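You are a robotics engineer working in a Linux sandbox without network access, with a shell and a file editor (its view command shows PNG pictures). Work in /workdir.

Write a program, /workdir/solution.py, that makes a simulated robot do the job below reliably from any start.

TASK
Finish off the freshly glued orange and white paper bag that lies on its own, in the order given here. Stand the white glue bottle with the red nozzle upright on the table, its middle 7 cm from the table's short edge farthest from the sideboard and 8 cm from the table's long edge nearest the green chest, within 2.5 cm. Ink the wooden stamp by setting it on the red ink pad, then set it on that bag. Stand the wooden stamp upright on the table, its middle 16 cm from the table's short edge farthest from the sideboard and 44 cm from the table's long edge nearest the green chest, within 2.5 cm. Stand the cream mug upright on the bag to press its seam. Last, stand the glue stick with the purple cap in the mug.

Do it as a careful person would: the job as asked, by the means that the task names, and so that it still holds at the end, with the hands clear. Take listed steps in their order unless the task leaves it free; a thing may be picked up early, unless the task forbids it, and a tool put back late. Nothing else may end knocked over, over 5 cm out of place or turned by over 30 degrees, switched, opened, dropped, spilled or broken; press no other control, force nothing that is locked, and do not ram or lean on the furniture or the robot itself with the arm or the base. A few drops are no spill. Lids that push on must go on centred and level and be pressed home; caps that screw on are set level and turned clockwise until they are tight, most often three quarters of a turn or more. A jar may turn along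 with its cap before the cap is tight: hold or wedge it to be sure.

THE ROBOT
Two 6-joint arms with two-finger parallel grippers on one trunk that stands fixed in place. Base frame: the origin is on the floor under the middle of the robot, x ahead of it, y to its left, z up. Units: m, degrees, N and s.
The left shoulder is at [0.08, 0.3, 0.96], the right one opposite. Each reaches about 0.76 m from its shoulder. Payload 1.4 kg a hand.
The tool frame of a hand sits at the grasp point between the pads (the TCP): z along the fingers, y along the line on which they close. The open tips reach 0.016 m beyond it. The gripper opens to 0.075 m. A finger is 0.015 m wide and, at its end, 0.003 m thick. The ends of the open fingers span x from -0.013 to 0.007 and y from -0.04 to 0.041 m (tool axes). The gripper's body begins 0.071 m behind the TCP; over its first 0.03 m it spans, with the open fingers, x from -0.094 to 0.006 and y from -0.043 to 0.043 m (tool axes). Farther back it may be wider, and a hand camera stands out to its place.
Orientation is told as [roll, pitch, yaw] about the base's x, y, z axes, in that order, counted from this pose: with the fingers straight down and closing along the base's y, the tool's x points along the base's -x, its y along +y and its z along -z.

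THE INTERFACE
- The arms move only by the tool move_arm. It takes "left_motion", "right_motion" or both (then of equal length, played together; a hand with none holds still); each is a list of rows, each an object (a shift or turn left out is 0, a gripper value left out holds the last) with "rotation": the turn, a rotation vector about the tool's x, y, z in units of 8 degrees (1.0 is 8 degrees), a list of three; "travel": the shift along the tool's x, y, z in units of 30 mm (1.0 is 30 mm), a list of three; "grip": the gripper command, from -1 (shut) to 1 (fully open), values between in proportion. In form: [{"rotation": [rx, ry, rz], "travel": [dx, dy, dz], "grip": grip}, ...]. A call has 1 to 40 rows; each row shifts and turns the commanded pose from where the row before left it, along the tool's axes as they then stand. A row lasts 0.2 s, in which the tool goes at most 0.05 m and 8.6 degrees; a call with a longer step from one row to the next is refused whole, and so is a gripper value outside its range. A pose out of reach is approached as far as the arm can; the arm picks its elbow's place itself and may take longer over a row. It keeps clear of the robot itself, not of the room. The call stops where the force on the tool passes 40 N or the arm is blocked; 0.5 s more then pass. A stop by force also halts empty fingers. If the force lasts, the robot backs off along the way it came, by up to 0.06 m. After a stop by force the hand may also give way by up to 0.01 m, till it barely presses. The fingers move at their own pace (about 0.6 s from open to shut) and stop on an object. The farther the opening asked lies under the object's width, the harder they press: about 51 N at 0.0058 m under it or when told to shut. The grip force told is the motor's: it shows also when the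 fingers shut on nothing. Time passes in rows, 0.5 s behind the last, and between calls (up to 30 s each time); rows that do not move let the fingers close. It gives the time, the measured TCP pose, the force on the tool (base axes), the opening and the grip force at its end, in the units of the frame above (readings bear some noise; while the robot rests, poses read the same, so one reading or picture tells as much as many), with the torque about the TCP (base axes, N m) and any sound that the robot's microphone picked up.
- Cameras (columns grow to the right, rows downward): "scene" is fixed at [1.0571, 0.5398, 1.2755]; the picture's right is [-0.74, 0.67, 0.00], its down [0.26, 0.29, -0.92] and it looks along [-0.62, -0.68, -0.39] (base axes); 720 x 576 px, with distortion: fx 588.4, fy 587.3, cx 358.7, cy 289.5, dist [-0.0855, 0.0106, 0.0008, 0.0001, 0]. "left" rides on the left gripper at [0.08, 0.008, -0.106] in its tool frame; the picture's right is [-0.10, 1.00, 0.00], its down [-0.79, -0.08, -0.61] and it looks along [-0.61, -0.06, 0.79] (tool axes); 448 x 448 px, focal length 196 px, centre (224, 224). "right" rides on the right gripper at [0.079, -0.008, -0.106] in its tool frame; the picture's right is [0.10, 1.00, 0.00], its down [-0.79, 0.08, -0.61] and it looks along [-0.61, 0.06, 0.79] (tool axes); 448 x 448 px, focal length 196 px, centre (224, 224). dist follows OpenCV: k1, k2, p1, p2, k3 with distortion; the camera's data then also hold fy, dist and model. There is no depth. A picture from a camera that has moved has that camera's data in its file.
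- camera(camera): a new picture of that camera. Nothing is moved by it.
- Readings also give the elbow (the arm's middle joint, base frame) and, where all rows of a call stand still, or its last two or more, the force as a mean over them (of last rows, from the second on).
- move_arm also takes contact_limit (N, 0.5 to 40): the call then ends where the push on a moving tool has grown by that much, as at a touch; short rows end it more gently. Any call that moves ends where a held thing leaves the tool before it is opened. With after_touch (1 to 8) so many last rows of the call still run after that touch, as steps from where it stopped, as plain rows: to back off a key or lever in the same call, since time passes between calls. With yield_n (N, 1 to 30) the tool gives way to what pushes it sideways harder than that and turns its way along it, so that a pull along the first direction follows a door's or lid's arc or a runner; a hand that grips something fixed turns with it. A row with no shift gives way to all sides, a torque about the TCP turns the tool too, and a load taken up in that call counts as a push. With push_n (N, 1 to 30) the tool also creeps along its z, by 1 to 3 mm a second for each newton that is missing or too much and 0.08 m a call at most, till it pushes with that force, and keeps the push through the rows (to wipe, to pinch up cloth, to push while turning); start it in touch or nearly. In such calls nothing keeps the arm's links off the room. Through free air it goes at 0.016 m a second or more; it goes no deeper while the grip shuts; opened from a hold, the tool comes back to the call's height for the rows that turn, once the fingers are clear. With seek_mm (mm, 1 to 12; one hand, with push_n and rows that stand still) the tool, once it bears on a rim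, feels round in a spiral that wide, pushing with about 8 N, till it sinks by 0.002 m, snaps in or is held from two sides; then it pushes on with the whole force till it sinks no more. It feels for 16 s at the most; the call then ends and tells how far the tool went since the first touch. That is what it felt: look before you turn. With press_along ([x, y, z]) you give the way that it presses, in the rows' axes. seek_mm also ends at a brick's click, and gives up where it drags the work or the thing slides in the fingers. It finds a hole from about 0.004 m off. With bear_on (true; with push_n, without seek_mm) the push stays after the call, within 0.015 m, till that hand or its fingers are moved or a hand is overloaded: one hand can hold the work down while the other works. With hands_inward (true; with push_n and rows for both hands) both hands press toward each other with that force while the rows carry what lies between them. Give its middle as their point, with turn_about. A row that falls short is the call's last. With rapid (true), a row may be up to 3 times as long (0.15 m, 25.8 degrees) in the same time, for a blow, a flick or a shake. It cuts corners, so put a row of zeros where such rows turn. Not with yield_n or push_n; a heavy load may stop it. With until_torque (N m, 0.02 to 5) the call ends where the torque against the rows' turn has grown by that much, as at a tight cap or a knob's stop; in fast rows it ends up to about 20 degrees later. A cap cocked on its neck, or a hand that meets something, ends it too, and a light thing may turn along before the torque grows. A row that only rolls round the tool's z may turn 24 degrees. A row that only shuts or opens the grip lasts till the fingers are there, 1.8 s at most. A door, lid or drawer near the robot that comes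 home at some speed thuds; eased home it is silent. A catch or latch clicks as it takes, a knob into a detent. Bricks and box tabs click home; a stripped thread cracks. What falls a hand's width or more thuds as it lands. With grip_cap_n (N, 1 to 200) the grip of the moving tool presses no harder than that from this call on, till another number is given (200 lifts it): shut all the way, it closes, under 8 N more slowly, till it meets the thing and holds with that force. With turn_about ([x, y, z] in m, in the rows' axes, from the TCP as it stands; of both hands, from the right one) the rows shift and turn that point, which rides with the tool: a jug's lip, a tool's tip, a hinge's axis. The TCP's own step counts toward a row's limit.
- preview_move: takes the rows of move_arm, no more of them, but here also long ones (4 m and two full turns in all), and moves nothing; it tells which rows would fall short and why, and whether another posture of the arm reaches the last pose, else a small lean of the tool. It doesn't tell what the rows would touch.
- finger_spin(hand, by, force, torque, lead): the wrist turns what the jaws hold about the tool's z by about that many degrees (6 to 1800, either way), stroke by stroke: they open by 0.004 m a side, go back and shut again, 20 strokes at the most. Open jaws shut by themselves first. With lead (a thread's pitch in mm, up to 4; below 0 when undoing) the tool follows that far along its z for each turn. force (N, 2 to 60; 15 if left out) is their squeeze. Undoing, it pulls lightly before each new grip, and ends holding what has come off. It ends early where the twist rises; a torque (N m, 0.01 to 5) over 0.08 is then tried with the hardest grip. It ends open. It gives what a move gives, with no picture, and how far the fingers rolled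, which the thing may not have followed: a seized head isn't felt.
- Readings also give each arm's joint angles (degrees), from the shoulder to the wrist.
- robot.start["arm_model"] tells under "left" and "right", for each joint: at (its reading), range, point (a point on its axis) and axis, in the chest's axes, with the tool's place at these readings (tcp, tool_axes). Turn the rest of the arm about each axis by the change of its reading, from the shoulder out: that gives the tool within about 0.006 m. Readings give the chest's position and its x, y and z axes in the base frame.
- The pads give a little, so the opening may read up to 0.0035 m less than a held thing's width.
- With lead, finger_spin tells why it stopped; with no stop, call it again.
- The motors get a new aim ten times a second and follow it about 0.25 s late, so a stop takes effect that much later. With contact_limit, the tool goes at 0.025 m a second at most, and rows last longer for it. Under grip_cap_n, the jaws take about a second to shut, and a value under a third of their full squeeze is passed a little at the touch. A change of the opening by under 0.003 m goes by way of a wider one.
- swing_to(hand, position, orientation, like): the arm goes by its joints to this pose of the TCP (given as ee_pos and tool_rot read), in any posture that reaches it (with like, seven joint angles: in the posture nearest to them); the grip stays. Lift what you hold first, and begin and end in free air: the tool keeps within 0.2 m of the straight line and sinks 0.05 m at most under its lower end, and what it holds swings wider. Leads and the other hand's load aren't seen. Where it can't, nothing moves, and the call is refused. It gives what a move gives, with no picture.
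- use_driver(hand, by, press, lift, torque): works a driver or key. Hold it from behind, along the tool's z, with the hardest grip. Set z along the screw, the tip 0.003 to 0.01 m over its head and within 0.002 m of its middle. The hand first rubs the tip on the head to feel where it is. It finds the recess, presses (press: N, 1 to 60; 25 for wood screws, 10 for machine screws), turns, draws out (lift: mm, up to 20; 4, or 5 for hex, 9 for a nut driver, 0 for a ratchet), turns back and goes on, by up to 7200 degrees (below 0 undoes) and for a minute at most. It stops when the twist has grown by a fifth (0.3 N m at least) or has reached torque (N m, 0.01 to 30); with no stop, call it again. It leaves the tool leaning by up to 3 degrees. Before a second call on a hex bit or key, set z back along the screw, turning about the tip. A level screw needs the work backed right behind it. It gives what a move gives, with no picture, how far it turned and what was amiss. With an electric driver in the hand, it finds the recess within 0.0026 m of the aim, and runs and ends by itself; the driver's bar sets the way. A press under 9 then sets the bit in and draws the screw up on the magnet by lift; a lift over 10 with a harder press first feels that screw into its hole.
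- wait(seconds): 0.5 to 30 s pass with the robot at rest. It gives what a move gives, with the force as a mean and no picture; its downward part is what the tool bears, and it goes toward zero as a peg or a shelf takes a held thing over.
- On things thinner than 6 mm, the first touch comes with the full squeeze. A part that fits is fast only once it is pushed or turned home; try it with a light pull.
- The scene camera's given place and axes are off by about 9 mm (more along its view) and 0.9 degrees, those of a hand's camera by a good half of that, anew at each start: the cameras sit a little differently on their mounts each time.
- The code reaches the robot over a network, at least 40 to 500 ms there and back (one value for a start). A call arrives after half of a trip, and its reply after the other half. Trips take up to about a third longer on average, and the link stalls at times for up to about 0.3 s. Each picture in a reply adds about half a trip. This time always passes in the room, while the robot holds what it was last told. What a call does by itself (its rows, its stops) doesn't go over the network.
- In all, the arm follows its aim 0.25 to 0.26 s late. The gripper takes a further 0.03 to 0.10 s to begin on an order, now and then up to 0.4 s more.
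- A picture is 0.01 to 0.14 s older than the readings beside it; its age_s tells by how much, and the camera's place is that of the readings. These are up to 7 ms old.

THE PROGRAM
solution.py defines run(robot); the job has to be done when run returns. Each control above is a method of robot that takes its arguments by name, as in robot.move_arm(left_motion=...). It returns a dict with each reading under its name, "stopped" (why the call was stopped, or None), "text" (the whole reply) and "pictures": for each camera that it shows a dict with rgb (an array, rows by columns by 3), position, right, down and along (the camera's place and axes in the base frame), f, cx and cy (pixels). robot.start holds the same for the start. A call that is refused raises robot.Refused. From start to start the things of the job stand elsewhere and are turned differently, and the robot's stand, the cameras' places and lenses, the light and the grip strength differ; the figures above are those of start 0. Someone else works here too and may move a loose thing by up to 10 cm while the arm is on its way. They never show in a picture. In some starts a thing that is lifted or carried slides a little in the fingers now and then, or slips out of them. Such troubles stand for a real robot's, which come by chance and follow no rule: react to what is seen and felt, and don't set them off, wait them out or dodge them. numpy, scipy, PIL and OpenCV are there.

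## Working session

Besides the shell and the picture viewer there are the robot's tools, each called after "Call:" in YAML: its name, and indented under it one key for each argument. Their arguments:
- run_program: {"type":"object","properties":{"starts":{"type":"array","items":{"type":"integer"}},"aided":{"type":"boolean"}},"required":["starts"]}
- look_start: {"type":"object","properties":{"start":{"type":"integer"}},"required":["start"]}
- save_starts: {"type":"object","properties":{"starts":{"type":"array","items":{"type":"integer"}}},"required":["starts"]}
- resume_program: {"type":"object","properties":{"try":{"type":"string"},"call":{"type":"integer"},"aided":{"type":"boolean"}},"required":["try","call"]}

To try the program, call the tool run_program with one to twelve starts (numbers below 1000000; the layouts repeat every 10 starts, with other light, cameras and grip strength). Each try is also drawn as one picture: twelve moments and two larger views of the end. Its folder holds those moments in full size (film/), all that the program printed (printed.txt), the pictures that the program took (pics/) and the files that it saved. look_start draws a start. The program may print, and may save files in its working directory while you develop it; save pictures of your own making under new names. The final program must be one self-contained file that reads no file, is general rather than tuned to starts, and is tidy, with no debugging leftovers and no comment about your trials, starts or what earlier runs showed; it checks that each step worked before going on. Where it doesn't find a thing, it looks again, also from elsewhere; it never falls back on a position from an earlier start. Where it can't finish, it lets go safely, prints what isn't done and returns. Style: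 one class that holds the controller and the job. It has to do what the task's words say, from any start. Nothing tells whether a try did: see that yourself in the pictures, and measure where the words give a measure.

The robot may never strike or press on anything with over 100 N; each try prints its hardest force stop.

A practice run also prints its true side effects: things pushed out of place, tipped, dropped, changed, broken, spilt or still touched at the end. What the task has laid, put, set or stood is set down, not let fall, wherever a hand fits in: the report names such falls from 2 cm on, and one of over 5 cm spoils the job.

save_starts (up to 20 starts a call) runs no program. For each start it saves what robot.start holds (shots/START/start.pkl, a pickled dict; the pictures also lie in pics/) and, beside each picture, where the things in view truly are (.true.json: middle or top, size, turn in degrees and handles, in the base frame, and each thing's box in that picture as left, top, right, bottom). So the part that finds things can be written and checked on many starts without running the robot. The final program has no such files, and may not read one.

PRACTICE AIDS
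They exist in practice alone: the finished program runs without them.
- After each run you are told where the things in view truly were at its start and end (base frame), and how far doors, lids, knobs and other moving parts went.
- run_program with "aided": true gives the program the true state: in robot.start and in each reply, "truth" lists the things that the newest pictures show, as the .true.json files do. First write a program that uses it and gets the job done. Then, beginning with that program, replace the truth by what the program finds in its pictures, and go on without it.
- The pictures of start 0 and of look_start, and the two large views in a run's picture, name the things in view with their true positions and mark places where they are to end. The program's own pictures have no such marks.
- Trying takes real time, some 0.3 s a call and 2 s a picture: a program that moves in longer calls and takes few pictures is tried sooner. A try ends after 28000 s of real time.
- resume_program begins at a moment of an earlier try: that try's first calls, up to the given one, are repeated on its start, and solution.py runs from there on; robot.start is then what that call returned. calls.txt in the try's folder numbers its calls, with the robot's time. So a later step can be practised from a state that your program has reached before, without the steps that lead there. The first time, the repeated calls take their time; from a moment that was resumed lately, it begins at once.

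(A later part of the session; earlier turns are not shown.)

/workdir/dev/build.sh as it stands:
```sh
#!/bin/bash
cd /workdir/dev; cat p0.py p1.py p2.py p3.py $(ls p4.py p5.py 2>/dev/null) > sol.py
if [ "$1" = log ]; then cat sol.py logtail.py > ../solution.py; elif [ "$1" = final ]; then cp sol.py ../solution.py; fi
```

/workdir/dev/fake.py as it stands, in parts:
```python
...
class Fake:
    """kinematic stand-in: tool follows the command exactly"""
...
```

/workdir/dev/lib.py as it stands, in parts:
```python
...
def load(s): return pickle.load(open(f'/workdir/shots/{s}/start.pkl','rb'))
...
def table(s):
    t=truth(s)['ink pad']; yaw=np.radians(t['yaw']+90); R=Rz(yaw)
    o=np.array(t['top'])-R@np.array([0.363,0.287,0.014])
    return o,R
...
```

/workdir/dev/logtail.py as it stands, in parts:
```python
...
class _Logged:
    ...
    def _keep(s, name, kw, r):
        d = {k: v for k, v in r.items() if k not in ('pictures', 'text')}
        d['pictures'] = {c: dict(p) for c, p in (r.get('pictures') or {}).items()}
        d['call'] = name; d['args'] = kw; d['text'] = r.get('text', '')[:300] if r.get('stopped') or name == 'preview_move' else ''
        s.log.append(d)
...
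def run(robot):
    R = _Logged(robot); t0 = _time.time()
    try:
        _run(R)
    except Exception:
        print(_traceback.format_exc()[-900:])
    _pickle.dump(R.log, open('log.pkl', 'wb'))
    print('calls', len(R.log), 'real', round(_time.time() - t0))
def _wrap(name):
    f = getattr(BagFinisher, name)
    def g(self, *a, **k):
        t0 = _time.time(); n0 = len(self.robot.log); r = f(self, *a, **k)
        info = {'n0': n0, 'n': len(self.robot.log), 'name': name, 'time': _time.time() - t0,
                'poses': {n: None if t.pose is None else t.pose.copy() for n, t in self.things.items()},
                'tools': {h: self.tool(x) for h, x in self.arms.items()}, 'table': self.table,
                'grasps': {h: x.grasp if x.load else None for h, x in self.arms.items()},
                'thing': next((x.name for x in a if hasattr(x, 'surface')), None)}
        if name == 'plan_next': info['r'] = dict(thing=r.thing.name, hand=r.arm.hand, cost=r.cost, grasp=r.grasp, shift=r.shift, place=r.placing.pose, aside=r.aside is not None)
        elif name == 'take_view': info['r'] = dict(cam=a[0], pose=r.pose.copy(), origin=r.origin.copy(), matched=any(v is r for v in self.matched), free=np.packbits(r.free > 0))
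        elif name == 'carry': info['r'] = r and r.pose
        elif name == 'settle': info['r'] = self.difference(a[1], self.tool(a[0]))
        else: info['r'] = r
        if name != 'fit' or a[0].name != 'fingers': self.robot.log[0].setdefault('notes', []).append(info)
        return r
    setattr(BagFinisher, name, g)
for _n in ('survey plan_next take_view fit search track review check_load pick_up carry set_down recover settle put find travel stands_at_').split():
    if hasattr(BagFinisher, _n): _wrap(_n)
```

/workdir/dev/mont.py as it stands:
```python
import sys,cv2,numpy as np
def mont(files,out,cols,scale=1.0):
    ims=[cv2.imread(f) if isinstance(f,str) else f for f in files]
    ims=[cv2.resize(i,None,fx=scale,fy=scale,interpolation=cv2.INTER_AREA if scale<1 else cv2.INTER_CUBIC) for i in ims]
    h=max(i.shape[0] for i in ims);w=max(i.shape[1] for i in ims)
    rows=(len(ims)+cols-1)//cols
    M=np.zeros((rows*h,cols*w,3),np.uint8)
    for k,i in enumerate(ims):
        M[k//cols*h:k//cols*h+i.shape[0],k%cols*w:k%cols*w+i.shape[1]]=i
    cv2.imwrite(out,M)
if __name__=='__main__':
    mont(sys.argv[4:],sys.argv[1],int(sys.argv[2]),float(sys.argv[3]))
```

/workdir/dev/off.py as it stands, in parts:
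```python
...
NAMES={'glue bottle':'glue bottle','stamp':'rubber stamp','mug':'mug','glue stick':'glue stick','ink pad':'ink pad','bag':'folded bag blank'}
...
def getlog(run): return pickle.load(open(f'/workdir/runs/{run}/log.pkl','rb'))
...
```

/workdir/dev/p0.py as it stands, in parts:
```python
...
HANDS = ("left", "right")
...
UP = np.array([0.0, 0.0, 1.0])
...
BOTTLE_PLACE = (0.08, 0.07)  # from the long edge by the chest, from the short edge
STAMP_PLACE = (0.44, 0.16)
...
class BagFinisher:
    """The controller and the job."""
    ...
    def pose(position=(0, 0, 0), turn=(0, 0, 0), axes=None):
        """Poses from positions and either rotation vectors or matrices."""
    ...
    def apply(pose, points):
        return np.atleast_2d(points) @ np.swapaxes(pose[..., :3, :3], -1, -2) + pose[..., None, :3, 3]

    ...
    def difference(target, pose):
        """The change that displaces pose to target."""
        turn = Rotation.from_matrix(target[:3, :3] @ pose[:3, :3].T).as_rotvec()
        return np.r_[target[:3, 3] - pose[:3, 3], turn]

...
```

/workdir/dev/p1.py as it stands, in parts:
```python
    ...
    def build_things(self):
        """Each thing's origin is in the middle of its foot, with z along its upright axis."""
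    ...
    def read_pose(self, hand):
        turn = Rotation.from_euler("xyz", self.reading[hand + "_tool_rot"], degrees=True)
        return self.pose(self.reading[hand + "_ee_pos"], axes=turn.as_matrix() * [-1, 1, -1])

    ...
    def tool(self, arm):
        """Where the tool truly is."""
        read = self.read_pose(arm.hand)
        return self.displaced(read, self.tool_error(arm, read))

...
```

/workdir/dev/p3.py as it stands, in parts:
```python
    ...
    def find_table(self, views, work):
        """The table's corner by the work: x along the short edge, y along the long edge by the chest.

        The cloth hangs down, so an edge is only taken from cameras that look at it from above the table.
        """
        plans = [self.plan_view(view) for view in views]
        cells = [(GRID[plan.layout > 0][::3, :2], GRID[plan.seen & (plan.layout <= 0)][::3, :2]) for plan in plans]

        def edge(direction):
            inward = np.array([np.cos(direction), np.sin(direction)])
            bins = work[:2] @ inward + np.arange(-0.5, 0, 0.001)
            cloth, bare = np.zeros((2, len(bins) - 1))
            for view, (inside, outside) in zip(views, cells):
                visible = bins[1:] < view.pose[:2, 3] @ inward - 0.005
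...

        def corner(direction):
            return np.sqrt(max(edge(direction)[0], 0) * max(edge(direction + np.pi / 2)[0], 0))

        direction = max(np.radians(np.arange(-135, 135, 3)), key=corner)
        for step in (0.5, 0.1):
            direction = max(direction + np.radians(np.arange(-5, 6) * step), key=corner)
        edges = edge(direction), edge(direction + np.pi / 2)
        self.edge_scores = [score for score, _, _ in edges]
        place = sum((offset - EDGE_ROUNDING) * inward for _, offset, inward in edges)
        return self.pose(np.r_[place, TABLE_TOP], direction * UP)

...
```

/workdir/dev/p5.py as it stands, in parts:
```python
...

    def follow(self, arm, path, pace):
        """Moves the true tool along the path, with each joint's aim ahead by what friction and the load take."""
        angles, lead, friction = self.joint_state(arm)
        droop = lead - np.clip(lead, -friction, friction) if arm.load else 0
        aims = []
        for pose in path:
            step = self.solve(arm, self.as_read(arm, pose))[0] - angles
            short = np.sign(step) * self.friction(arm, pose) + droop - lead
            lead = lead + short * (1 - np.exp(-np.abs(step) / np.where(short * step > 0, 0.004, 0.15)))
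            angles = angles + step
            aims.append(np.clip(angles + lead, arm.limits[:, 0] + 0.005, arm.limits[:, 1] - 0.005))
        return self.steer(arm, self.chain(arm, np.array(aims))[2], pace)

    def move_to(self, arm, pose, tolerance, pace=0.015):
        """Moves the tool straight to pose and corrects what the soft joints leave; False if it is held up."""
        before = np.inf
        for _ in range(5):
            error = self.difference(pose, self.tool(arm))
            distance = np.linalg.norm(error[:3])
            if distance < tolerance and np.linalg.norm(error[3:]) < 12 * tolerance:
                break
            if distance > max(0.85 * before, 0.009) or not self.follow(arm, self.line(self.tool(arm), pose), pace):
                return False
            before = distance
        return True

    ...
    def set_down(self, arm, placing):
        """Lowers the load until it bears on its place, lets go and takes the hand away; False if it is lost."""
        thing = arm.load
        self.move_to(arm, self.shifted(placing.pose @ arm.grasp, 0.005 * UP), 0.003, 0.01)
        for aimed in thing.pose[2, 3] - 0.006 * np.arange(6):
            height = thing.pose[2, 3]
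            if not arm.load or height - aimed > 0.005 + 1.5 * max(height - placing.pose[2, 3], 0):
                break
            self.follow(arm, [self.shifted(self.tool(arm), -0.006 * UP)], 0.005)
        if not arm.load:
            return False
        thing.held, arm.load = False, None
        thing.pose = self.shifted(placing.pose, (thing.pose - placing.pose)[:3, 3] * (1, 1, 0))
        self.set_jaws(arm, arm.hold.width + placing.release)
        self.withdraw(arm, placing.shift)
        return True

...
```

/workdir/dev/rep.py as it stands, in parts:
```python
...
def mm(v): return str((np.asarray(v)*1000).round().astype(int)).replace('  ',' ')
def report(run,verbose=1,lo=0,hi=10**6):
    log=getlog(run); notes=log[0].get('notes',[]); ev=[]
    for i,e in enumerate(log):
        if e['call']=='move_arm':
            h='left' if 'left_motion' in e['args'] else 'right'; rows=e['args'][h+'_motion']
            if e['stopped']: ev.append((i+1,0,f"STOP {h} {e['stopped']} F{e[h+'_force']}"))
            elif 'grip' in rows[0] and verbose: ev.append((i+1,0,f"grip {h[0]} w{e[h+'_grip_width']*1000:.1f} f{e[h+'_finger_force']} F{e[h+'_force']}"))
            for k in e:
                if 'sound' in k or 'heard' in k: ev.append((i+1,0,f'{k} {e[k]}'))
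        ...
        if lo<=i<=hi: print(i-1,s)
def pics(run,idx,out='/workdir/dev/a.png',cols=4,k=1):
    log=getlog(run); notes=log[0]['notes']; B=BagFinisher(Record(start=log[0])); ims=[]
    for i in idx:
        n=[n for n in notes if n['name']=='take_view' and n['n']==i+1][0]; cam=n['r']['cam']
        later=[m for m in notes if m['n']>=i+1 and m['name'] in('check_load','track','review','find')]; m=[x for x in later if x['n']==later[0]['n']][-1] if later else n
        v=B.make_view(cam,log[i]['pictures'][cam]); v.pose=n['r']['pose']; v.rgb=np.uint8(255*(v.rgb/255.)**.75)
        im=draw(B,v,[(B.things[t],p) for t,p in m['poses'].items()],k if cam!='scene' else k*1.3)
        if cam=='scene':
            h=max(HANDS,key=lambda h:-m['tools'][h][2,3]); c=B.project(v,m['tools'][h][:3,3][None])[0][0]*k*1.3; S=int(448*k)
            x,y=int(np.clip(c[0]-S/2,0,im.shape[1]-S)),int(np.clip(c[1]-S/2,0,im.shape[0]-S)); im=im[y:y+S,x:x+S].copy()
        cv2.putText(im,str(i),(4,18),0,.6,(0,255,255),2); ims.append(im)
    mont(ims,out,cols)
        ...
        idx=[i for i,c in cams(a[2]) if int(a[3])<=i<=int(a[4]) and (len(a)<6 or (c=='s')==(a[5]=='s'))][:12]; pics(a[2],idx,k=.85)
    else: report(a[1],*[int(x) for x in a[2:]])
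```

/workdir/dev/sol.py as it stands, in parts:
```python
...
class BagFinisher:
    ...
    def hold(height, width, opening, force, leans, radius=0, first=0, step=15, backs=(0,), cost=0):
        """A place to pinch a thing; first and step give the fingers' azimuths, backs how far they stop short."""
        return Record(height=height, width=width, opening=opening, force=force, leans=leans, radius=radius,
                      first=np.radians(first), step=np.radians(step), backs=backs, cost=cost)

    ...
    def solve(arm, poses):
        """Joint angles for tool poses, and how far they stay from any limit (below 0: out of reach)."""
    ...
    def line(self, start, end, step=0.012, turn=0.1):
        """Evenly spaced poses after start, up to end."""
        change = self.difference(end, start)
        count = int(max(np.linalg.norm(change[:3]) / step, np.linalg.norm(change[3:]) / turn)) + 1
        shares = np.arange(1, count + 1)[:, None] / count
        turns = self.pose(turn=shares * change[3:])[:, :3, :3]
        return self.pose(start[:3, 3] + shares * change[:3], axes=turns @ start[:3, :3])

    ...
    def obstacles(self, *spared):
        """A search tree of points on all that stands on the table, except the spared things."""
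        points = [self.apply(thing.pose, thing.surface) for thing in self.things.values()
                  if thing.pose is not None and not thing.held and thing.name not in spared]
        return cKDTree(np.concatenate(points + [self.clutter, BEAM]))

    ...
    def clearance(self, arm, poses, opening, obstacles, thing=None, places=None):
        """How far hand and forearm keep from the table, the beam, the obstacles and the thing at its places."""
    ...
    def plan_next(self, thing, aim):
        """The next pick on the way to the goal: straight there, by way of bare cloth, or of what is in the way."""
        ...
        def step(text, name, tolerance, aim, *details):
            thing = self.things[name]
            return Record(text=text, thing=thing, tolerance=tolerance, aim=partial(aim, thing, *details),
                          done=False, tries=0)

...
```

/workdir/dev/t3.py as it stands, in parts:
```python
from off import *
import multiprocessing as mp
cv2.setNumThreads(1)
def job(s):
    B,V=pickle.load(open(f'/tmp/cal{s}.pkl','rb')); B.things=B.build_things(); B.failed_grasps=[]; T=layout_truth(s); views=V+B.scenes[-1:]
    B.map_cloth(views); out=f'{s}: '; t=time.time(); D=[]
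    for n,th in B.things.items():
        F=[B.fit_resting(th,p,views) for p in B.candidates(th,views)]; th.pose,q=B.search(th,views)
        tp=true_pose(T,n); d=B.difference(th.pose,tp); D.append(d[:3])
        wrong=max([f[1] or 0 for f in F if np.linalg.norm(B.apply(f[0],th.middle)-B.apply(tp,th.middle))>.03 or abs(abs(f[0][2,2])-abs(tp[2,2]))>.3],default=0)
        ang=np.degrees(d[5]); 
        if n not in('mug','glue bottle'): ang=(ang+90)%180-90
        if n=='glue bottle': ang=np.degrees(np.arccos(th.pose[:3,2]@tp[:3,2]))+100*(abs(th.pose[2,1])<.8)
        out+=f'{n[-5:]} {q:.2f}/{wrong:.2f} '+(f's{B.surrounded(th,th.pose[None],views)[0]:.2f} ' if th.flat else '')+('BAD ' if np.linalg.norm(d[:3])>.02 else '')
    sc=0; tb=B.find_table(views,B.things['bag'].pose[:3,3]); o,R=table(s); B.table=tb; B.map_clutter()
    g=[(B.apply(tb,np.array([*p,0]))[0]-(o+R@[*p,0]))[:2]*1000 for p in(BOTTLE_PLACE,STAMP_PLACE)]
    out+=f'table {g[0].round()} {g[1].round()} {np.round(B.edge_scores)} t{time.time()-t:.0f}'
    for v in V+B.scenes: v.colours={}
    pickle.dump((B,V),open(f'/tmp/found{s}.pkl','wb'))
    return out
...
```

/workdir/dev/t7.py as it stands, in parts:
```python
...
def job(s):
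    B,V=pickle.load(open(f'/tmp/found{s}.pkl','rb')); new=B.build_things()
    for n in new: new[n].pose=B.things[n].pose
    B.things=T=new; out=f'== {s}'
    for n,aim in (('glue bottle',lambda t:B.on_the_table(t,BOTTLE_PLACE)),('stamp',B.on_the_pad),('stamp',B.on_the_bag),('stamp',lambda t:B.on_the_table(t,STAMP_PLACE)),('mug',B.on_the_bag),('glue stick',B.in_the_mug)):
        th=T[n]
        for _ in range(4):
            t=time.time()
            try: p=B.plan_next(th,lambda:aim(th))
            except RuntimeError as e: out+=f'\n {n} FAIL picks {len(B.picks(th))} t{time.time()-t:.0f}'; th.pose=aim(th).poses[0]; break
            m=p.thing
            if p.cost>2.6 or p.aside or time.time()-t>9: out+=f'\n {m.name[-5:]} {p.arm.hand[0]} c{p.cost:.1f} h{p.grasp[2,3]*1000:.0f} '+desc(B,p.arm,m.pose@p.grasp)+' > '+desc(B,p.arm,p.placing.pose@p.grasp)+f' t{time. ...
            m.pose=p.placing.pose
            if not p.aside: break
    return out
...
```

```bash
cd /workdir/dev; export OMP_NUM_THREADS=1 OPENBLAS_NUM_THREADS=1; python - <<'E'
def sub(f,a,b,n=1):
    s=open(f).read(); assert s.count(a)>=1,(f,a); open(f,'w').write(s.replace(a,b) if n==0 else s.replace(a,b,n))
sub('p3.py','''        self.edge_scores = [score for score, _, _ in edges]
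''','''        if min(score for score, _, _ in edges) < 40:
            return None
''')
sub('p3.py','''so an edge is only taken from cameras that look at it from above the table.
''','''so an edge is only taken from cameras that look at it from above the table.
        None if the views do not show both edges.
''')
sub('t7.py','p.aside.point','p.aside().point')
sub('t7.py','''            try: p=B.plan_next(th,lambda:aim(th))
            except RuntimeError as e:''','''            p=B.plan_next(th,lambda:aim(th))
            if not p:''')
sub('t3.py',' {np.round(B.edge_scores)}','')
s=open('logtail.py').read()
i=s.index('def _wrap')
s=s[:i]+'''def _wrap(name):
    f = getattr(BagFinisher, name)
    def g(self, *a, **k):
        t0 = _time.time(); n0 = len(self.robot.log); r = f(self, *a, **k)
        info = {'n0': n0, 'n': len(self.robot.log), 'name': name, 'time': _time.time() - t0,
                'poses': {n: None if t.pose is None else t.pose.copy() for n, t in self.things.items()},
                'missing': [n for n, t in self.things.items() if t.missing],
                'tools': {h: self.tool(x) for h, x in self.arms.items()}, 'table': self.table,
                'grasps': {h: x.grasp if x.load else None for h, x in self.arms.items()},
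                'thing': next((x.name for x in a if hasattr(x, 'surface')), None) or next((x.load.name for x in self.arms.values() if x.load), None)}
        if name == 'plan_next': info['r'] = r and dict(thing=r.thing.name, hand=r.arm.hand, cost=r.cost, grasp=r.grasp, shift=r.shift, place=r.placing.pose, aside=r.aside is not None)
        elif name == 'take_view': info['r'] = dict(cam=a[0], pose=r.pose.copy(), origin=r.origin.copy(), matched=any(v is r for v in self.matched), free=np.packbits(r.free > 0))
        elif name == 'carry': info['r'] = r and r.pose
        elif name == 'move_to': info['r'] = (r, self.difference(a[1], self.tool(a[0])))
        elif name == 'attempt': info['r'] = (a[0].text, r); info['thing'] = a[0].thing.name; _pickle.dump(self.robot.log, open('log.pkl', 'wb'))
        elif name == 'revise': info['r'] = [s.done for s in a[0]]
        elif name in ('line_up', 'still_fits'): info['r'] = bool(r)
        else: info['r'] = r
        if name != 'fit' or a[0].name != 'fingers': self.robot.log[0].setdefault('notes', []).append(info)
        return r
    setattr(BagFinisher, name, g)
for _n in ('survey plan_next take_view fit search track review check_load pick_up carry set_down move_to attempt find travel revise line_up still_fits put_aside inspect approach').split():
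    _wrap(_n)
'''
s=s.replace("r.get('text', '')[:300] if r.get('stopped') or name == 'preview_move' else ''","' | '.join(l for l in r.get('text', '').split('\\n') if l[:5] not in ('left_', 'right', 'chest', 'truth', 'left ') and l[:2] != 't:')[:300]")
s=s.replace("_traceback.format_exc()[-900:]","_traceback.format_exc()[-1200:]")
open('logtail.py','w').write(s)
s=open('rep.py').read()
a=s.index('def report'); b=s.index('def pics')
s=s[:a]+'''CORNER={0:(.29,-.31,0),1:(.459,-.049,45),2:(.24,-.26,0),3:(.24,-.36,0),4:(.29,-.36,0),5:(.24,-.26,0),6:(.24,-.31,0),7:(.24,-.31,0),9:(.24,-.31,0),8:(.19,-.31,0)}
MID={'glue bottle':(0,0,.0495),'stamp':(0,0,.039),'mug':(.019,0,.0475),'glue stick':(0,0,.0485),'bag':(0,0,0),'ink pad':(0,0,0)}
def last_truth(log,n):
    T={}
    for e in log[:n]:
        if e['call'] in('camera','start') and isinstance(e.get('truth'),list): T.update({t['name']:t for t in e['truth']})
    return T
def err(log,n,th):
    t=last_truth(log,n['n']).get(NAMES[th]); P=n['poses'][th]
    if not t or P is None: return ''
    return f" | err{mm(BagFinisher.apply(P,np.array(MID[th]))[0]-(t.get('centre') or t['top']))} tilt {np.degrees(np.arccos(min(P[2,2],1))):.0f}/{t.get('tilt')} foot{t.get('foot_top_z',[0])[0]}"
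def off_goal(log,n,run,text):
    T=last_truth(log,n); C=CORNER[int(run.split('start')[1].split('_')[0])%10]; TT=BagFinisher.pose((C[0],C[1],.75),UP*np.radians(C[2]))
    def c(nm):
        t=T[NAMES[nm]]; p=np.array((t.get('centre') or t['top'])[:2])
        return p-.019*np.array([np.cos(np.radians(t['yaw'])),np.sin(np.radians(t['yaw']))]) if nm=='mug' else p
    try:
        th,g={'stand the glue b':('glue bottle',BOTTLE_PLACE),'ink the stamp':('stamp','ink pad'),'stamp the bag':('stamp','bag'),'stand the stamp ':('stamp',STAMP_PLACE),'stand the mug on':('mug','bag'),'stand the glue s':('glue stick','mug')}[text[:16]]
        g=c(g) if isinstance(g,str) else BagFinisher.apply(TT,np.array([*g,0]))[0,:2]
        return f"{mm(c(th)-g)}t{T[NAMES[th]]['tilt']}"
    except KeyError: return '?'
def report(run,verbose=1,lo=0,hi=10**6):
    log=getlog(run); notes=log[0].get('notes',[]); ev=[]
    for i,e in enumerate(log):
        if e['call']=='move_arm':
            h='left' if 'left_motion' in e['args'] else 'right'; rows=e['args'][h+'_motion']
            if e['stopped']: ev.append((i+1,0,f"STOP {h} {e['stopped'][:75]} F{e[h+'_force']}"))
            elif 'grip' in rows[0] and verbose>1: ev.append((i+1,0,f"grip {h[0]} w{e[h+'_grip_width']*1000:.1f} f{e[h+'_finger_force']} F{e[h+'_force']}"))
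            if e['text'].strip() and not e['stopped']: ev.append((i+1,0,'TEXT '+e['text'][:150]))
    T={}
    for i,e in enumerate(log):
        if e['call']=='camera' and isinstance(e.get('truth'),list):
            held={n['thing'] for n in notes if n['name'] in('check_load','set_down','carry') and n['n0']-12<=i<=n['n']+8}
            for t in e['truth']:
                p=np.array(t.get('centre') or t.get('top') or [0,0,0]); k=t['name']
                if sum(x['name']==k for x in e['truth'])>1 or 'centre' not in t and k!='ink pad' or k in('glue cap','glue nozzle','drink sachet','printed sheet','plain sheet','pressed-flat bag blank'): continue
                if k in T and np.linalg.norm(p-T[k])>.008 and k not in [NAMES[x] for x in held if x]: ev.append((i+1,0,f'TRUE MOVE {k} {mm(p-T[k])} tilt {t.get("tilt")}'))
                T[k]=p
    fits=[]; before=None
    for n in notes:
        nm,r=n['name'],n['r']; s=None; Q=lambda k=9:str([round(float(q or 0),2) for t,q in fits][:k]).replace(' ','').replace('0.','.')
        if nm=='fit': fits.append((n['thing'],r[1])); continue
        if nm=='plan_next':
            if not r: s='PLAN NONE'
            else:
                z=(n['poses'][r['thing']]@r['grasp'])[:3,2]; z2=(r['place']@r['grasp'])[:3,2]
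                if verbose or r['aside']: s=f"PLAN {r['thing']} {r['hand']} c{r['cost']:.1f} lean{np.degrees(np.arccos(-z[2])):.0f}>{np.degrees(np.arccos(-z2[2])):.0f}{' ASIDE' if r['aside'] else ''} t{n['time']:.0f}"
        elif nm in('pick_up','set_down','travel','line_up','still_fits') and not r: s=f'{nm} FALSE'
        elif nm=='put_aside': s='put_aside'
        elif nm=='carry' and r is None: s='carry NONE'
        elif nm=='find' and (n['n']>22): s=f"find {n['thing']} looks{n['n']-n['n0']}"+err(log,n,n['thing'])
        elif nm=='search' and n['n']>22 and (verbose>1 or n['poses'][n['thing']] is None or r[0] is not None and r[1]>.55 and np.linalg.norm((r[0]-n['poses'][n['thing']])[:3,3])>.012): s=f"  search {n['thing']} {r[1]:.2f} was {Q(1)} d{mm((r[0]-n['poses'][n['thing']])[:3,3]) if r[0] is not None and n['poses'][n['thing']] is not None else ''}"
        elif nm=='track' and n['thing'] in n['missing'] and r: s=f"MISSING {n['thing']} {Q(1)}"
        elif nm=='track' and verbose>2: s=f"  track {n['thing']} {Q(1)}"+err(log,n,n['thing'])
        elif nm=='check_load' and verbose:
            h=[h for h in HANDS if n['grasps'][h] is not None]
            if not h: s='load LOST'
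            else:
                h=h[0]; G=n['grasps'][h]
                s=f"load q{max(q or 0 for t,q in fits):.2f} G{mm(G[:3,3])} lean{np.degrees(np.arccos(-G[2,2])):.0f} roll{np.degrees(np.arcsin(G[2,1])):.0f} w{[e for e in log[:n['n']] if e['call']=='move_arm'][-1][h+'_grip_width']*1000:.1f}"+err(log,n,n['thing'])
        elif nm=='move_to' and (verbose>1 or not r[0]): s=f"move {r[0]} x{n['n']-n['n0']} {mm(r[1][:3])} {np.degrees(r[1][3:])}"
        elif nm=='take_view' and verbose>1 and r['cam']!='scene' and n['n']>25 and not r['matched']: s='unmatched'
        elif nm=='attempt': s=f"== {r[0][-24:]} {r[1]} off{off_goal(log,n['n'],run,r[0])}"+(err(log,n,n['thing']) if verbose else '')
        elif nm=='revise':
            if before and any(a and not b for a,b in zip(before,r)): s=f'REVISED {r}'
            before=r
        if nm in('track','check_load','find','review','take_view'): fits=[]
        if s: ev.append((n['n'],1,s))
    short=[]
    for i,_,s in sorted(ev,key=lambda e:e[:2]):
        if lo<=i<=hi:
            if not verbose and s.startswith('==') and ' True ' in s: short.append(s.split('off')[-1]); continue
            if short: print('  ok',*short); short=[]
            print(i-1,s)
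    if short: print('  ok',*short)
    print('  ',open(f'/workdir/runs/{run}/printed.txt').read()[-900:].strip() if os.path.exists(f'/workdir/runs/{run}/printed.txt') else 'running')
'''+s[b:]
s=s.replace("from off import *","from off import *\nimport os,glob")
s=s.replace("    else: report(a[1]","    elif a[1]=='all':\n        for d in sorted(glob.glob(f'/workdir/runs/{a[2]}_*/log.pkl')): print('#####',d.split('/')[-2]); report(d.split('/')[-2],0)\n    else: report(a[1]")
open('rep.py','w').write(s)
E
./build.sh log; cd ..; timeout 400 python dev/t7.py 8 9 11 16
```

```text
== 8
 stick r c0.6 h86 lean8@103 j6=78 sl0.56 > lean8@120 j6=102 sl0.28 t12 ASIDE [37.  6. 75.]
 ottle r c5.6 h52 lean3@19 j6=9 sl0.73 > lean5@75 j6=-63 sl0.33 t3 ASIDE [ 50. -25.  75.]
 stick l c2.0 h91 lean0@0 j6=-91 sl0.47 > lean0@0 j6=-87 sl0.43 t21
== 9
== 11
== 16
 mug r c2.9 h80 lean48@-12 j6=11 sl0.19 > lean48@90 j6=-52 sl0.65 t2
 stick r c2.0 h85 lean16@8 j6=-5 sl0.43 > lean16@60 j6=-16 sl0.56 t10
```

```bash
cd /workdir; export OMP_NUM_THREADS=1 OPENBLAS_NUM_THREADS=1; cat > dev/t8.py <<'E'
# whole job on a kinematic stand-in with perception stubbed out
from off import *
from fake import Fake
s=int(sys.argv[1]); B,V=pickle.load(open(f'/tmp/found{s}.pkl','rb')); new=B.build_things()
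for n in new: new[n].pose=B.things[n].pose
B.things=new; B.failed_grasps=[]
st={**getlog(f'005_start{s}')[0],**B.reading}; F=Fake(st); F.wait=lambda seconds:dict(F.r); B.robot=F
for h,a in B.arms.items(): a.command=B.read_pose(h)
mv=F.move_arm; calls=[0]
def move(**kw):
    r=mv(**kw); calls[0]+=1
    for h in HANDS:
        if r[h+'_grip_width']<1e-4: F.r[h+'_grip_width']=r[h+'_grip_width']=.04
    return r
F.move_arm=move
B.survey=lambda:None; B.take_view=lambda n:None; B.track=lambda t,v:True; B.check_load=lambda a,v:None
at=B.attempt
def attempt(step):
    r=at(step); print(step.text,r,calls[0],F.n,flush=True); return r
B.attempt=attempt
B.run(); print('min slack',min(x[2] for x in F.trace))
E
timeout 250 python dev/t8.py 0 & timeout 250 python dev/t8.py 8; wait
```

```text
stand the glue bottle at its place True 21 77
ink the stamp False 27 119
ink the stamp False 32 132
ink the stamp False 37 145
ink the stamp False 42 158
ink the stamp False 47 171
ink the stamp False 52 184
ink the stamp False 57 197
ink the stamp False 62 217
ink the stamp False 67 234
ink the stamp False 72 249
ink the stamp False 77 268
ink the stamp False 82 288
Giving up: I cannot get the stamp to its place.
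Not done: ink the stamp; stamp the bag; stand the stamp at its place; stand the mug on the bag; stand the glue stick in the mug.
min slack 0.17376141314884586
stand the glue bottle at its place False 32 87
stand the glue bottle at its place False 66 175
stand the glue bottle at its place True 96 266
ink the stamp False 103 306
ink the stamp False 109 340
ink the stamp False 115 368
ink the stamp False 147 470
ink the stamp False 179 567
ink the stamp False 207 634
ink the stamp False 235 701
ink the stamp False 263 768
ink the stamp False 291 835
ink the stamp False 319 902
ink the stamp False 347 969
ink the stamp False 375 1036
Giving up: I cannot get the stamp to its place.
Not done: ink the stamp; stamp the bag; stand the stamp at its place; stand the mug on the bag; stand the glue stick in the mug.
min slack 0.196858752979228
```

```bash
cd /workdir; export OMP_NUM_THREADS=1 OPENBLAS_NUM_THREADS=1; python - <<'E'
s=open('dev/t8.py').read()
s=s.replace("B.run();","""def spy(name):
    f=getattr(B,name)
    def g(*a,**k):
        r=f(*a,**k)
        if not r and len(sys.argv)>2:
            x=''
            if name=='still_fits':
                p=a[0]; path=B.line(B.tool(p.arm),p.thing.pose@p.grasp); x=(B.clearance(p.arm,path,p.hold.opening,B.obstacles(p.thing.name),p.thing,p.thing.pose)*1000,B.solve(p.arm,path)[1]*100)
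            if name=='move_to': x=B.difference(a[1],B.tool(a[0]))*1000
            print('   ',name,r,x)
        return r
    setattr(B,name,g)
for n in 'still_fits move_to travel line_up carry set_down pick_up holds'.split(): spy(n)
import sol; sol.MOST_TRIES=4
B.run();""")
open('dev/t8.py','w').write(s)
E
timeout 250 python dev/t8.py 0 v > /tmp/o0 & timeout 250 python dev/t8.py 8 v > /tmp/o8; wait; head -12 /tmp/o0; head -24 /tmp/o8
```

```text
stand the glue bottle at its place True 21 77
    move_to False [-0.8  1.3 -9.2  7.4 14.5 -3.1]
    pick_up False 
ink the stamp False 27 119
    move_to False [-0.8  1.3 -9.2  7.4 14.5 -3.1]
    pick_up False 
ink the stamp False 32 132
    move_to False [-0.8  1.3 -9.2  7.4 14.5 -3.1]
    pick_up False 
ink the stamp False 37 145
    move_to False [-0.6  1.3 -9.2  8.2 14.2 -3. ]
    pick_up False 
stand the glue bottle at its place False 32 87
stand the glue bottle at its place False 66 175
stand the glue bottle at its place True 96 266
    move_to False [-1.9  1.9 -8.6  7.9 16.3 -2.1]
    pick_up False 
ink the stamp False 103 306
    move_to False [-2.6  0.2 -8.7  7.5 16.7  1.8]
    pick_up False 
ink the stamp False 109 340
    move_to False [-2.   1.9 -8.6  7.9 15.8 -2.7]
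    pick_up False 
ink the stamp False 115 368
    move_to False [-2.1  1.4 -9.9 10.5 11.6  2.7]
    holds False 
ink the stamp False 147 470
Giving up: I cannot get the stamp to its place.
Not done: ink the stamp; stamp the bag; stand the stamp at its place; stand the mug on the bag; stand the glue stick in the mug.
min slack 0.196858752979228
```

```bash
cd /workdir/dev; export OMP_NUM_THREADS=1 OPENBLAS_NUM_THREADS=1; python - <<'E'
def sub(f,a,b,n=1):
    s=open(f).read(); assert s.count(a)>=1,(f,a); open(f,'w').write(s.replace(a,b) if n==0 else s.replace(a,b,n))
sub('p5.py','def follow(self, arm, path, pace):','def follow(self, arm, path, pace, boost=1):')
sub('p5.py','short = np.sign(step) * self.friction','short = boost * np.sign(step) * self.friction')
sub('p5.py','''        before = np.inf
        for _ in range(5):
            error = self.difference(pose, self.tool(arm))
            distance = np.linalg.norm(error[:3])
            if distance < tolerance and np.linalg.norm(error[3:]) < 12 * tolerance:
                break
            if distance > max(0.85 * before, 0.009) or not self.follow(arm, self.line(self.tool(arm), pose), pace):
                return False
            before = distance
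''','''        before, boost = np.zeros(3), 1
        for _ in range(6):
            shift, turn = np.split(self.difference(pose, self.tool(arm)), 2)
            if np.linalg.norm(shift) < tolerance and np.linalg.norm(turn) < 12 * tolerance:
                break
            remaining, before = shift @ before / (before @ before + 1e-9), shift
            if remaining < -0.3:
                boost *= 0.4
            held_up = remaining > 0.85 and np.linalg.norm(shift) > 0.009
            if held_up or not self.follow(arm, self.line(self.tool(arm), pose), pace, boost):
                return False
''')
E
./build.sh log; cd ..; timeout 250 python dev/t8.py 0 v > /tmp/o0 & timeout 250 python dev/t8.py 8 v > /tmp/o8; wait; head -22 /tmp/o0; head -24 /tmp/o8
```

```text
stand the glue bottle at its place True 19 75
    holds False 
ink the stamp False 47 180
    holds False 
ink the stamp False 73 282
    holds False 
ink the stamp False 98 348
    holds False 
ink the stamp False 123 414
Giving up: I cannot get the stamp to its place.
Not done: ink the stamp; stamp the bag; stand the stamp at its place; stand the mug on the bag; stand the glue stick in the mug.
min slack 0.053406913707788564
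stand the glue bottle at its place False 23 75
stand the glue bottle at its place False 44 148
stand the glue bottle at its place True 65 230
    holds False 
ink the stamp False 91 332
    holds False 
ink the stamp False 117 422
    holds False 
ink the stamp False 140 482
    holds False 
ink the stamp False 163 542
Giving up: I cannot get the stamp to its place.
Not done: ink the stamp; stamp the bag; stand the stamp at its place; stand the mug on the bag; stand the glue stick in the mug.
min slack 0.24275897728248447
```

```bash
cd /workdir/dev; export OMP_NUM_THREADS=1 OPENBLAS_NUM_THREADS=1; python - <<'E'
def sub(f,a,b,n=1):
    s=open(f).read(); assert s.count(a)>=1,(f,a); open(f,'w').write(s.replace(a,b) if n==0 else s.replace(a,b,n))
sub('p5.py','''        for aimed in thing.pose[2, 3] - 0.006 * np.arange(6):''','''        for push, aimed in enumerate(thing.pose[2, 3] - 0.006 * np.arange(6)):''')
sub('p5.py','''-0.006 * UP)], 0.005)''','''-0.006 * UP)], 0.005, 0.5 ** push)''')
E
./build.sh log; cd ..; timeout 250 python dev/t8.py 0 v > /tmp/o0 & timeout 250 python dev/t8.py 8 v > /tmp/o8; wait; head -22 /tmp/o0; head -24 /tmp/o8
```

```text
stand the glue bottle at its place True 19 75
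ink the stamp True 47 173
stamp the bag True 73 273
stand the stamp at its place True 93 343
stand the mug on the bag True 117 417
stand the glue stick in the mug True 141 503
min slack 0.02966781084381307
stand the glue bottle at its place False 23 70
stand the glue bottle at its place False 44 138
stand the glue bottle at its place True 65 218
ink the stamp True 91 315
stamp the bag True 118 414
stand the stamp at its place True 142 495
stand the mug on the bag True 168 575
stand the glue stick in the mug True 193 686
min slack 0.13751276997643164
```

Call:
run_program:
  starts: [100,102,104,108]
  aided: true

```text
start 100: the program ran to its end; ended at 398 s after 230 calls; force stops 0; side effects: none; picture: runs/007_start100/film.png
truly, at the start (base frame, m): glue bottle middle [0.403, -0.238, 0.765], turned -87.0 degrees; rubber stamp middle [0.71, 0.074, 0.789], turned 0.0 degrees; ink pad top [0.653, -0.023, 0.764], turned -90.0 degrees; folded bag blank middle [0.379, -0.047, 0.751], its own corners [[0.348, 0.037, 0.751], [0.345, -0.112, 0.751], [0.33, -0.125, 0.751], [0.334, 0.038, 0.751]], 49% lying open; mug middle [0.759, -0.274, 0.797], turned 8.0 degrees; glue stick middle [0.531, -0.273, 0.798], turned 109.0 degrees; pressed-flat bag blank middle [0.422, 0.299, 0.754], its own corners [[0.517, 0.281, 0.754], [0.398, 0.393, 0.754], [0.327, 0.317, 0.754], [0.447, 0.206, 0.754]], 100% lying open; glue cap middle [0.354, -0.24, 0.765], turned -87.0 degrees; printed sheet middle [0.425, 0.254, 0.753], its own corners [[0.326, 0.372, 0.753], [0.298, 0.164, 0.753], [0.524, 0.135, 0.752], [0.552, 0.343, 0.752]], 100% lying open; printed sheet middle [0.426, 0.252, 0.753], its own corners [[0.326, 0.371, 0.753], [0.3, 0.162, 0.753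], [0.526, 0.134, 0.753], [0.552, 0.343, 0.753]], 100% lying open; printed sheet middle [0.43, 0.256, 0.752], its own corners [[0.333, 0.377, 0.752], [0.302, 0.17, 0.752], [0.527, 0.136, 0.752], [0.558, 0.343, 0.751]], 100% lying open; printed sheet middle [0.428, 0.251, 0.752], its own corners [[0.327, 0.369, 0.752], [0.303, 0.16, 0.752], [0.529, 0.134, 0.752], [0.553, 0.343, 0.752]], 100% lying open; glue nozzle middle [0.335, -0.242, 0.765], turned to -0.0 degrees (shut 0.0, open 180.0); printed sheet middle [0.419, 0.244, 0.75], its own corners [[0.314, 0.358, 0.75], [0.297, 0.149, 0.75], [0.524, 0.131, 0.75], [0.541, 0.34, 0.75]], 100% lying open; plain sheet middle [0.413, 0.433, 0.808], its own corners [[0.288, 0.411, 0.797], [0.477, 0.322, 0.811], [0.539, 0.455, 0.799], [0.349, 0.544, 0.812]], 100% lying open; drink sachet middle [0.491, 0.414, 0.798], turned -91.0 degrees
truly, at the end (base frame, m): glue bottle middle [0.373, -0.237, 0.799], turned 163.0 degrees; rubber stamp middle [0.661, -0.02, 0.803], turned -79.0 degrees; ink pad top [0.653, -0.022, 0.764], turned -90.0 degrees; folded bag blank middle [0.383, -0.05, 0.751], its own corners [[0.351, 0.034, 0.751], [0.35, -0.115, 0.751], [0.334, -0.128, 0.751], [0.338, 0.035, 0.751]], 52% lying open; mug middle [0.759, -0.274, 0.797], turned 8.0 degrees; glue stick middle [0.531, -0.273, 0.798], turned 109.0 degrees; plain sheet middle [0.413, 0.433, 0.808], its own corners [[0.288, 0.411, 0.797], [0.477, 0.322, 0.811], [0.539, 0.455, 0.799], [0.349, 0.544, 0.812]], 100% lying open; glue nozzle middle [0.372, -0.237, 0.868], turned to 0.0 degrees (shut 0.0, open 180.0); glue cap middle [0.373, -0.237, 0.849], turned 163.0 degrees; drink sachet middle [0.491, 0.414, 0.798], turned -91.0 degrees; wafer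 pack middle [0.502, 0.52, 0.77], turned -25.0 degrees; wooden bowl middle [0.51, 0.502, 0.781], turned -90.0 degrees; wooden stick middle [0.562, 0.579, 0.82], turned -22.0 degrees; pressed-flat bag blank middle [0.422, 0.299, 0.754], its own corners [[0.517, 0.281, 0.754], [0.398, 0.393, 0.754], [0.327, 0.317, 0.754], [0.447, 0.206, 0.754]], 100% lying open; printed sheet middle [0.426, 0.252, 0.753], its own corners [[0.326, 0.371, 0.753], [0.3, 0.162, 0.753], [0.526, 0.134, 0.753], [0.552, 0.343, 0.753]], 100% lying open; printed sheet middle [0.43, 0.256, 0.752], its own corners [[0.333, 0.377, 0.752], [0.302, 0.17, 0.752], [0.527, 0.136, 0.752], [0.558, 0.343, 0.751]], 100% lying open
truly, parts that move: glue nozzle turns from 0 (shut) to 180 (open) degrees: -0 at the start, -0 to -0 on the way, 0 at the end
Giving up: I cannot get the stamp to its place.
Not done: ink the stamp; stamp the bag; stand the stamp at its place; stand the mug on the bag; stand the glue stick in the mug.
calls 231 real 1228

start 102: the program ran to its end; ended at 423 s after 281 calls; force stops 0; side effects: none; picture: runs/007_start102/film.png
truly, at the start (base frame, m): glue bottle middle [0.353, -0.188, 0.765], turned -87.0 degrees; rubber stamp middle [0.642, 0.116, 0.789], turned 0.0 degrees; ink pad top [0.603, 0.027, 0.764], turned -90.0 degrees; folded bag blank middle [0.329, 0.003, 0.751], its own corners [[0.298, 0.087, 0.751], [0.295, -0.062, 0.751], [0.28, -0.075, 0.751], [0.284, 0.088, 0.751]], 49% lying open; mug middle [0.674, -0.219, 0.797], turned -1.0 degrees; glue stick middle [0.374, -0.124, 0.798], turned -112.0 degrees; glue nozzle middle [0.285, -0.192, 0.765], turned to -0.0 degrees (shut 0.0, open 180.0); glue cap middle [0.304,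 -0.19, 0.765], turned -87.0 degrees; printed sheet middle [0.376, 0.302, 0.753], its own corners [[0.276, 0.421, 0.753], [0.25, 0.212, 0.753], [0.476, 0.184, 0.753], [0.502, 0.393, 0.753]], 100% lying open; printed sheet middle [0.375, 0.303, 0.753], its own corners [[0.276, 0.422, 0.753], [0.248, 0.214, 0.753], [0.474, 0.184, 0.752], [0.502, 0.393, 0.752]], 100% lying open; printed sheet middle [0.369, 0.294, 0.75], its own corners [[0.264, 0.408, 0.75], [0.247, 0.199, 0.75], [0.474, 0.181, 0.75], [0.491, 0.39, 0.75]], 100% lying open; printed sheet middle [0.378, 0.301, 0.752], its own corners [[0.277, 0.419, 0.752], [0.253, 0.21, 0.752], [0.479, 0.184, 0.752], [0.503, 0.393, 0.752]], 100% lying open; printed sheet middle [0.38, 0.306, 0.752], its own corners [[0.283, 0.427, 0.752], [0.252, 0.219, 0.752], [0.477, 0.186, 0.752], [0.508, 0.393, 0.751]], 100% lying open; pressed-flat bag blank middle [0.372, 0.349, 0.754], its own corners [[0.467, 0.331, 0.754], [0.348, 0.442, 0.754], [0.278, 0.367, 0.754], [0.397, 0.256, 0.754]], 100% lying open; plain sheet middle [0.363, 0.483, 0.808], its own corners [[0.238, 0.461, 0.797], [0.427, 0.372, 0.811], [0.489, 0.505, 0.799], [0.299, 0.594, 0.812]], 100% lying open; pressed-flat bag blank middle [0.412, 0.243, 0.761], its own corners [[0.317, 0.257, 0.762], [0.44, 0.15, 0.762], [0.507, 0.228, 0.757], [0.384, 0.335, 0.757]], 100% lying open
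truly, at the end (base frame, m): glue bottle middle [0.318, -0.194, 0.799], turned 47.0 degrees; rubber stamp middle [0.68, -0.101, 0.789], turned 167.0 degrees; ink pad top [0.603, 0.027, 0.764], turned -90.0 degrees; folded bag blank middle [0.329, 0.004, 0.75], its own corners [[0.298, 0.088, 0.751], [0.296, -0.061, 0.751], [0.28, -0.075, 0.751], [0.284, 0.088, 0.751]], 49% lying open; mug middle [0.344, 0.028, 0.798], turned 66.0 degrees; glue stick middle [0.338, 0.011, 0.806], turned -82.0 degrees; plain sheet middle [0.363, 0.483, 0.808], its own corners [[0.238, 0.461, 0.797], [0.427, 0.372, 0.811], [0.489, 0.505, 0.799], [0.299, 0.594, 0.812]], 100% lying open; cracker pack middle [0.378, 0.555, 0.777], turned -15.0 degrees; drink sachet middle [0.441, 0.464, 0.798], turned -91.0 degrees; drink sachet middle [0.44, 0.462, 0.789], turned -94.0 degrees; wafer pack middle [0.452, 0.57, 0.77], turned -25.0 degrees; wooden bowl middle [0.46, 0.552, 0.781], turned -90.0 degrees; pressed-flat bag blank middle [0.372, 0.349, 0.754], its own corners [[0.467, 0.331, 0.754], [0.348, 0.442, 0.754], [0.278, 0.367, 0.754], [0.397, 0.256, 0.754]], 100% lying open; wooden stick middle [0.512, 0.629, 0.82], turned -22.0 degrees; glue nozzle middle [0.318, -0.194, 0.868], turned to 0.0 degrees (shut 0.0, open 180.0); printed sheet middle [0.376, 0.302, 0.753], its own corners [[0.276, 0.421, 0.753], [0.25, 0.212, 0.753], [0.476, 0.184, 0.753], [0.502, 0.393, 0.753]], 100% lying open
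truly, parts that move: glue nozzle turns from 0 (shut) to 180 (open) degrees: -0 at the start, -0 to -0 on the way, 0 at the end
calls 282 real 1446

start 104: the program ran to its end; ended at 398 s after 247 calls; force stops 0; side effects: none; picture: runs/007_start104/film.png
truly, at the start (base frame, m): glue bottle middle [0.403, -0.288, 0.765], turned -87.0 degrees; rubber stamp middle [0.675, 0.018, 0.789], turned 0.0 degrees; ink pad top [0.653, -0.073, 0.764], turned -90.0 degrees; folded bag blank middle [0.379, -0.097, 0.751], its own corners [[0.348, -0.013, 0.751], [0.345, -0.162, 0.751], [0.33, -0.175, 0.751], [0.334, -0.012, 0.751]], 49% lying open; mug middle [0.753, -0.319, 0.797], turned 19.0 degrees; glue stick middle [0.488, -0.274, 0.798], turned 10.0 degrees; plain sheet middle [0.413, 0.383, 0.808], its own corners [[0.288, 0.361, 0.797], [0.477, 0.272, 0.811], [0.539, 0.405, 0.799], [0.349, 0.494, 0.812]], 100% lying open; glue cap middle [0.354, -0.29, 0.765], turned -87.0 degrees; glue nozzle middle [0.335, -0.292, 0.765], turned to -0.0 degrees (shut 0.0, open 180.0); pressed-flat bag blank middle [0.422, 0.249, 0.754], its own corners [[0.517, 0.231, 0.754], [0.398, 0.343, 0.754], [0.327, 0.267, 0.754], [0.447, 0.156, 0.754]], 100% lying open; drink sachet middle [0.491, 0.364, 0.798], turned -91.0 degrees; drink sachet middle [0.49, 0.362, 0.789], turned -94.0 degrees; drink sachet middle [0.489, 0.364, 0.781], turned -88.0 degrees; drink sachet middle [0.488, 0.362, 0.773], turned -91.0 degrees; drink sachet middle [0.487, 0.364, 0.764], turned -94.0 degrees; printed sheet middle [0.425, 0.204, 0.753], its own corners [[0.326, 0.322, 0.753], [0.298, 0.114, 0.753], [0.524, 0.085, 0.752], [0.552, 0.293, 0.752]], 100% lying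 open
truly, at the end (base frame, m): glue bottle middle [0.371, -0.291, 0.799], turned 20.0 degrees; rubber stamp middle [0.73, -0.2, 0.789], turned 16.0 degrees; ink pad top [0.653, -0.072, 0.764], turned -90.0 degrees; folded bag blank middle [0.378, -0.097, 0.751], its own corners [[0.348, -0.012, 0.751], [0.345, -0.161, 0.751], [0.329, -0.175, 0.751], [0.334, -0.012, 0.751]], 49% lying open; mug middle [0.619, -0.229, 0.8], turned 38.0 degrees; glue stick middle [0.488, -0.274, 0.798], turned 10.0 degrees; glue nozzle middle [0.371, -0.291, 0.868], turned to 0.0 degrees (shut 0.0, open 180.0); glue cap middle [0.371, -0.291, 0.849], turned 20.0 degrees; plain sheet middle [0.413, 0.383, 0.808], its own corners [[0.288, 0.361, 0.797], [0.477, 0.272, 0.811], [0.539, 0.405, 0.799], [0.349, 0.494, 0.812]], 100% lying open; cracker pack middle [0.428, 0.455, 0.777], turned -15.0 degrees; drink sachet middle [0.491, 0.364, 0.798], turned -91.0 degrees; wafer pack middle [0.502, 0.47, 0.77], turned -25.0 degrees; drink sachet middle [0.49, 0.362, 0.789], turned -94.0 degrees; wooden bowl middle [0.51, 0.452, 0.781], turned -90.0 degrees; drink sachet middle [0.489, 0.364, 0.781], turned -88.0 degrees; drink sachet middle [0.488, 0.362, 0.773], turned -91.0 degrees
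truly, parts that move: glue nozzle turns from 0 (shut) to 180 (open) degrees: -0 at the start, -0 to -0 on the way, 0 at the end
Giving up: I cannot find the mug.
Not done: stand the mug on the bag; stand the glue stick in the mug.
calls 248 real 1280

start 108: the program ran to its end; ended at 702 s after 186 calls; force stops 0; side effects: none; picture: runs/007_start108/film.png
truly, at the start (base frame, m): glue bottle middle [0.303, -0.238, 0.765], turned -87.0 degrees; rubber stamp middle [0.547, 0.072, 0.789], turned 0.0 degrees; ink pad top [0.553, -0.023, 0.764], turned -90.0 degrees; folded bag blank middle [0.279, -0.047, 0.751], its own corners [[0.248, 0.037, 0.751], [0.245, -0.112, 0.751], [0.23, -0.125, 0.751], [0.234, 0.038, 0.751]], 49% lying open; mug middle [0.614, -0.266, 0.797], turned -94.0 degrees; glue stick middle [0.396, -0.237, 0.798], turned -138.0 degrees; plain sheet middle [0.313, 0.433, 0.808], its own corners [[0.188, 0.411, 0.797], [0.377, 0.322, 0.811], [0.439, 0.455, 0.799], [0.249, 0.544, 0.812]], 100% lying open; glue cap middle [0.254, -0.24, 0.765], turned -87.0 degrees; glue nozzle middle [0.235, -0.242, 0.765], turned to -0.0 degrees (shut 0.0, open 180.0); drink sachet middle [0.391, 0.414, 0.798], turned -91.0 degrees; pressed-flat bag blank middle [0.322, 0.299, 0.754], its own corners [[0.417, 0.281, 0.754], [0.298, 0.392, 0.754], [0.228, 0.317, 0.754], [0.347, 0.206, 0.754]], 100% lying open; drink sachet middle [0.39, 0.412, 0.789], turned -94.0 degrees; printed sheet middle [0.326, 0.252, 0.753], its own corners [[0.226, 0.371, 0.753], [0.2, 0.162, 0.753], [0.426, 0.134, 0.753], [0.452, 0.343, 0.753]], 100% lying open; printed sheet middle [0.325, 0.253, 0.753], its own corners [[0.226, 0.372, 0.753], [0.198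, 0.164, 0.753], [0.424, 0.134, 0.752], [0.452, 0.343, 0.752]], 100% lying open; printed sheet middle [0.33, 0.256, 0.752], its own corners [[0.233, 0.377, 0.752], [0.202, 0.169, 0.752], [0.427, 0.136, 0.752], [0.458, 0.343, 0.751]], 100% lying open; printed sheet middle [0.328, 0.251, 0.752], its own corners [[0.227, 0.369, 0.752], [0.203, 0.16, 0.752], [0.429, 0.134, 0.752], [0.453, 0.343, 0.752]], 100% lying open
truly, at the end (base frame, m): glue bottle middle [0.268, -0.242, 0.799], turned 161.0 degrees; rubber stamp middle [0.547, 0.072, 0.789], turned 0.0 degrees; ink pad top [0.553, -0.023, 0.764], turned -90.0 degrees; folded bag blank middle [0.279, -0.047, 0.751], its own corners [[0.248, 0.037, 0.751], [0.245, -0.112, 0.751], [0.23, -0.125, 0.751], [0.234, 0.038, 0.751]], 49% lying open; mug middle [0.614, -0.266, 0.797], turned -94.0 degrees; glue stick middle [0.377, 0.053, 0.798], turned -121.0 degrees; plain sheet middle [0.313, 0.433, 0.808], its own corners [[0.188, 0.411, 0.797], [0.377, 0.322, 0.811], [0.439, 0.455, 0.799], [0.249, 0.544, 0.812]], 100% lying open; cracker pack middle [0.328, 0.505, 0.777], turned -15.0 degrees; drink sachet middle [0.391, 0.414, 0.798], turned -91.0 degrees; drink sachet middle [0.39, 0.412, 0.789], turned -94.0 degrees; wafer pack middle [0.402, 0.52, 0.77], turned -25.0 degrees; wooden bowl middle [0.41, 0.502, 0.781], turned -90.0 degrees; wooden stick middle [0.462, 0.579, 0.82], turned -22.0 degrees; glue nozzle middle [0.267, -0.242, 0.868], turned to 0.0 degrees (shut 0.0, open 180.0); glue cap middle [0.268, -0.242, 0.849], turned 161.0 degrees; cake pack middle [0.489, 0.453, 0.781], turned -30.0 degrees
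truly, parts that move: glue nozzle turns from 0 (shut) to 180 (open) degrees: -0 at the start, -0 to -0 on the way, 0 at the end
Giving up: I cannot get the stamp to its place.
Not done: ink the stamp; stamp the bag; stand the stamp at its place; stand the mug on the bag; stand the glue stick in the mug.
calls 187 real 2174
```

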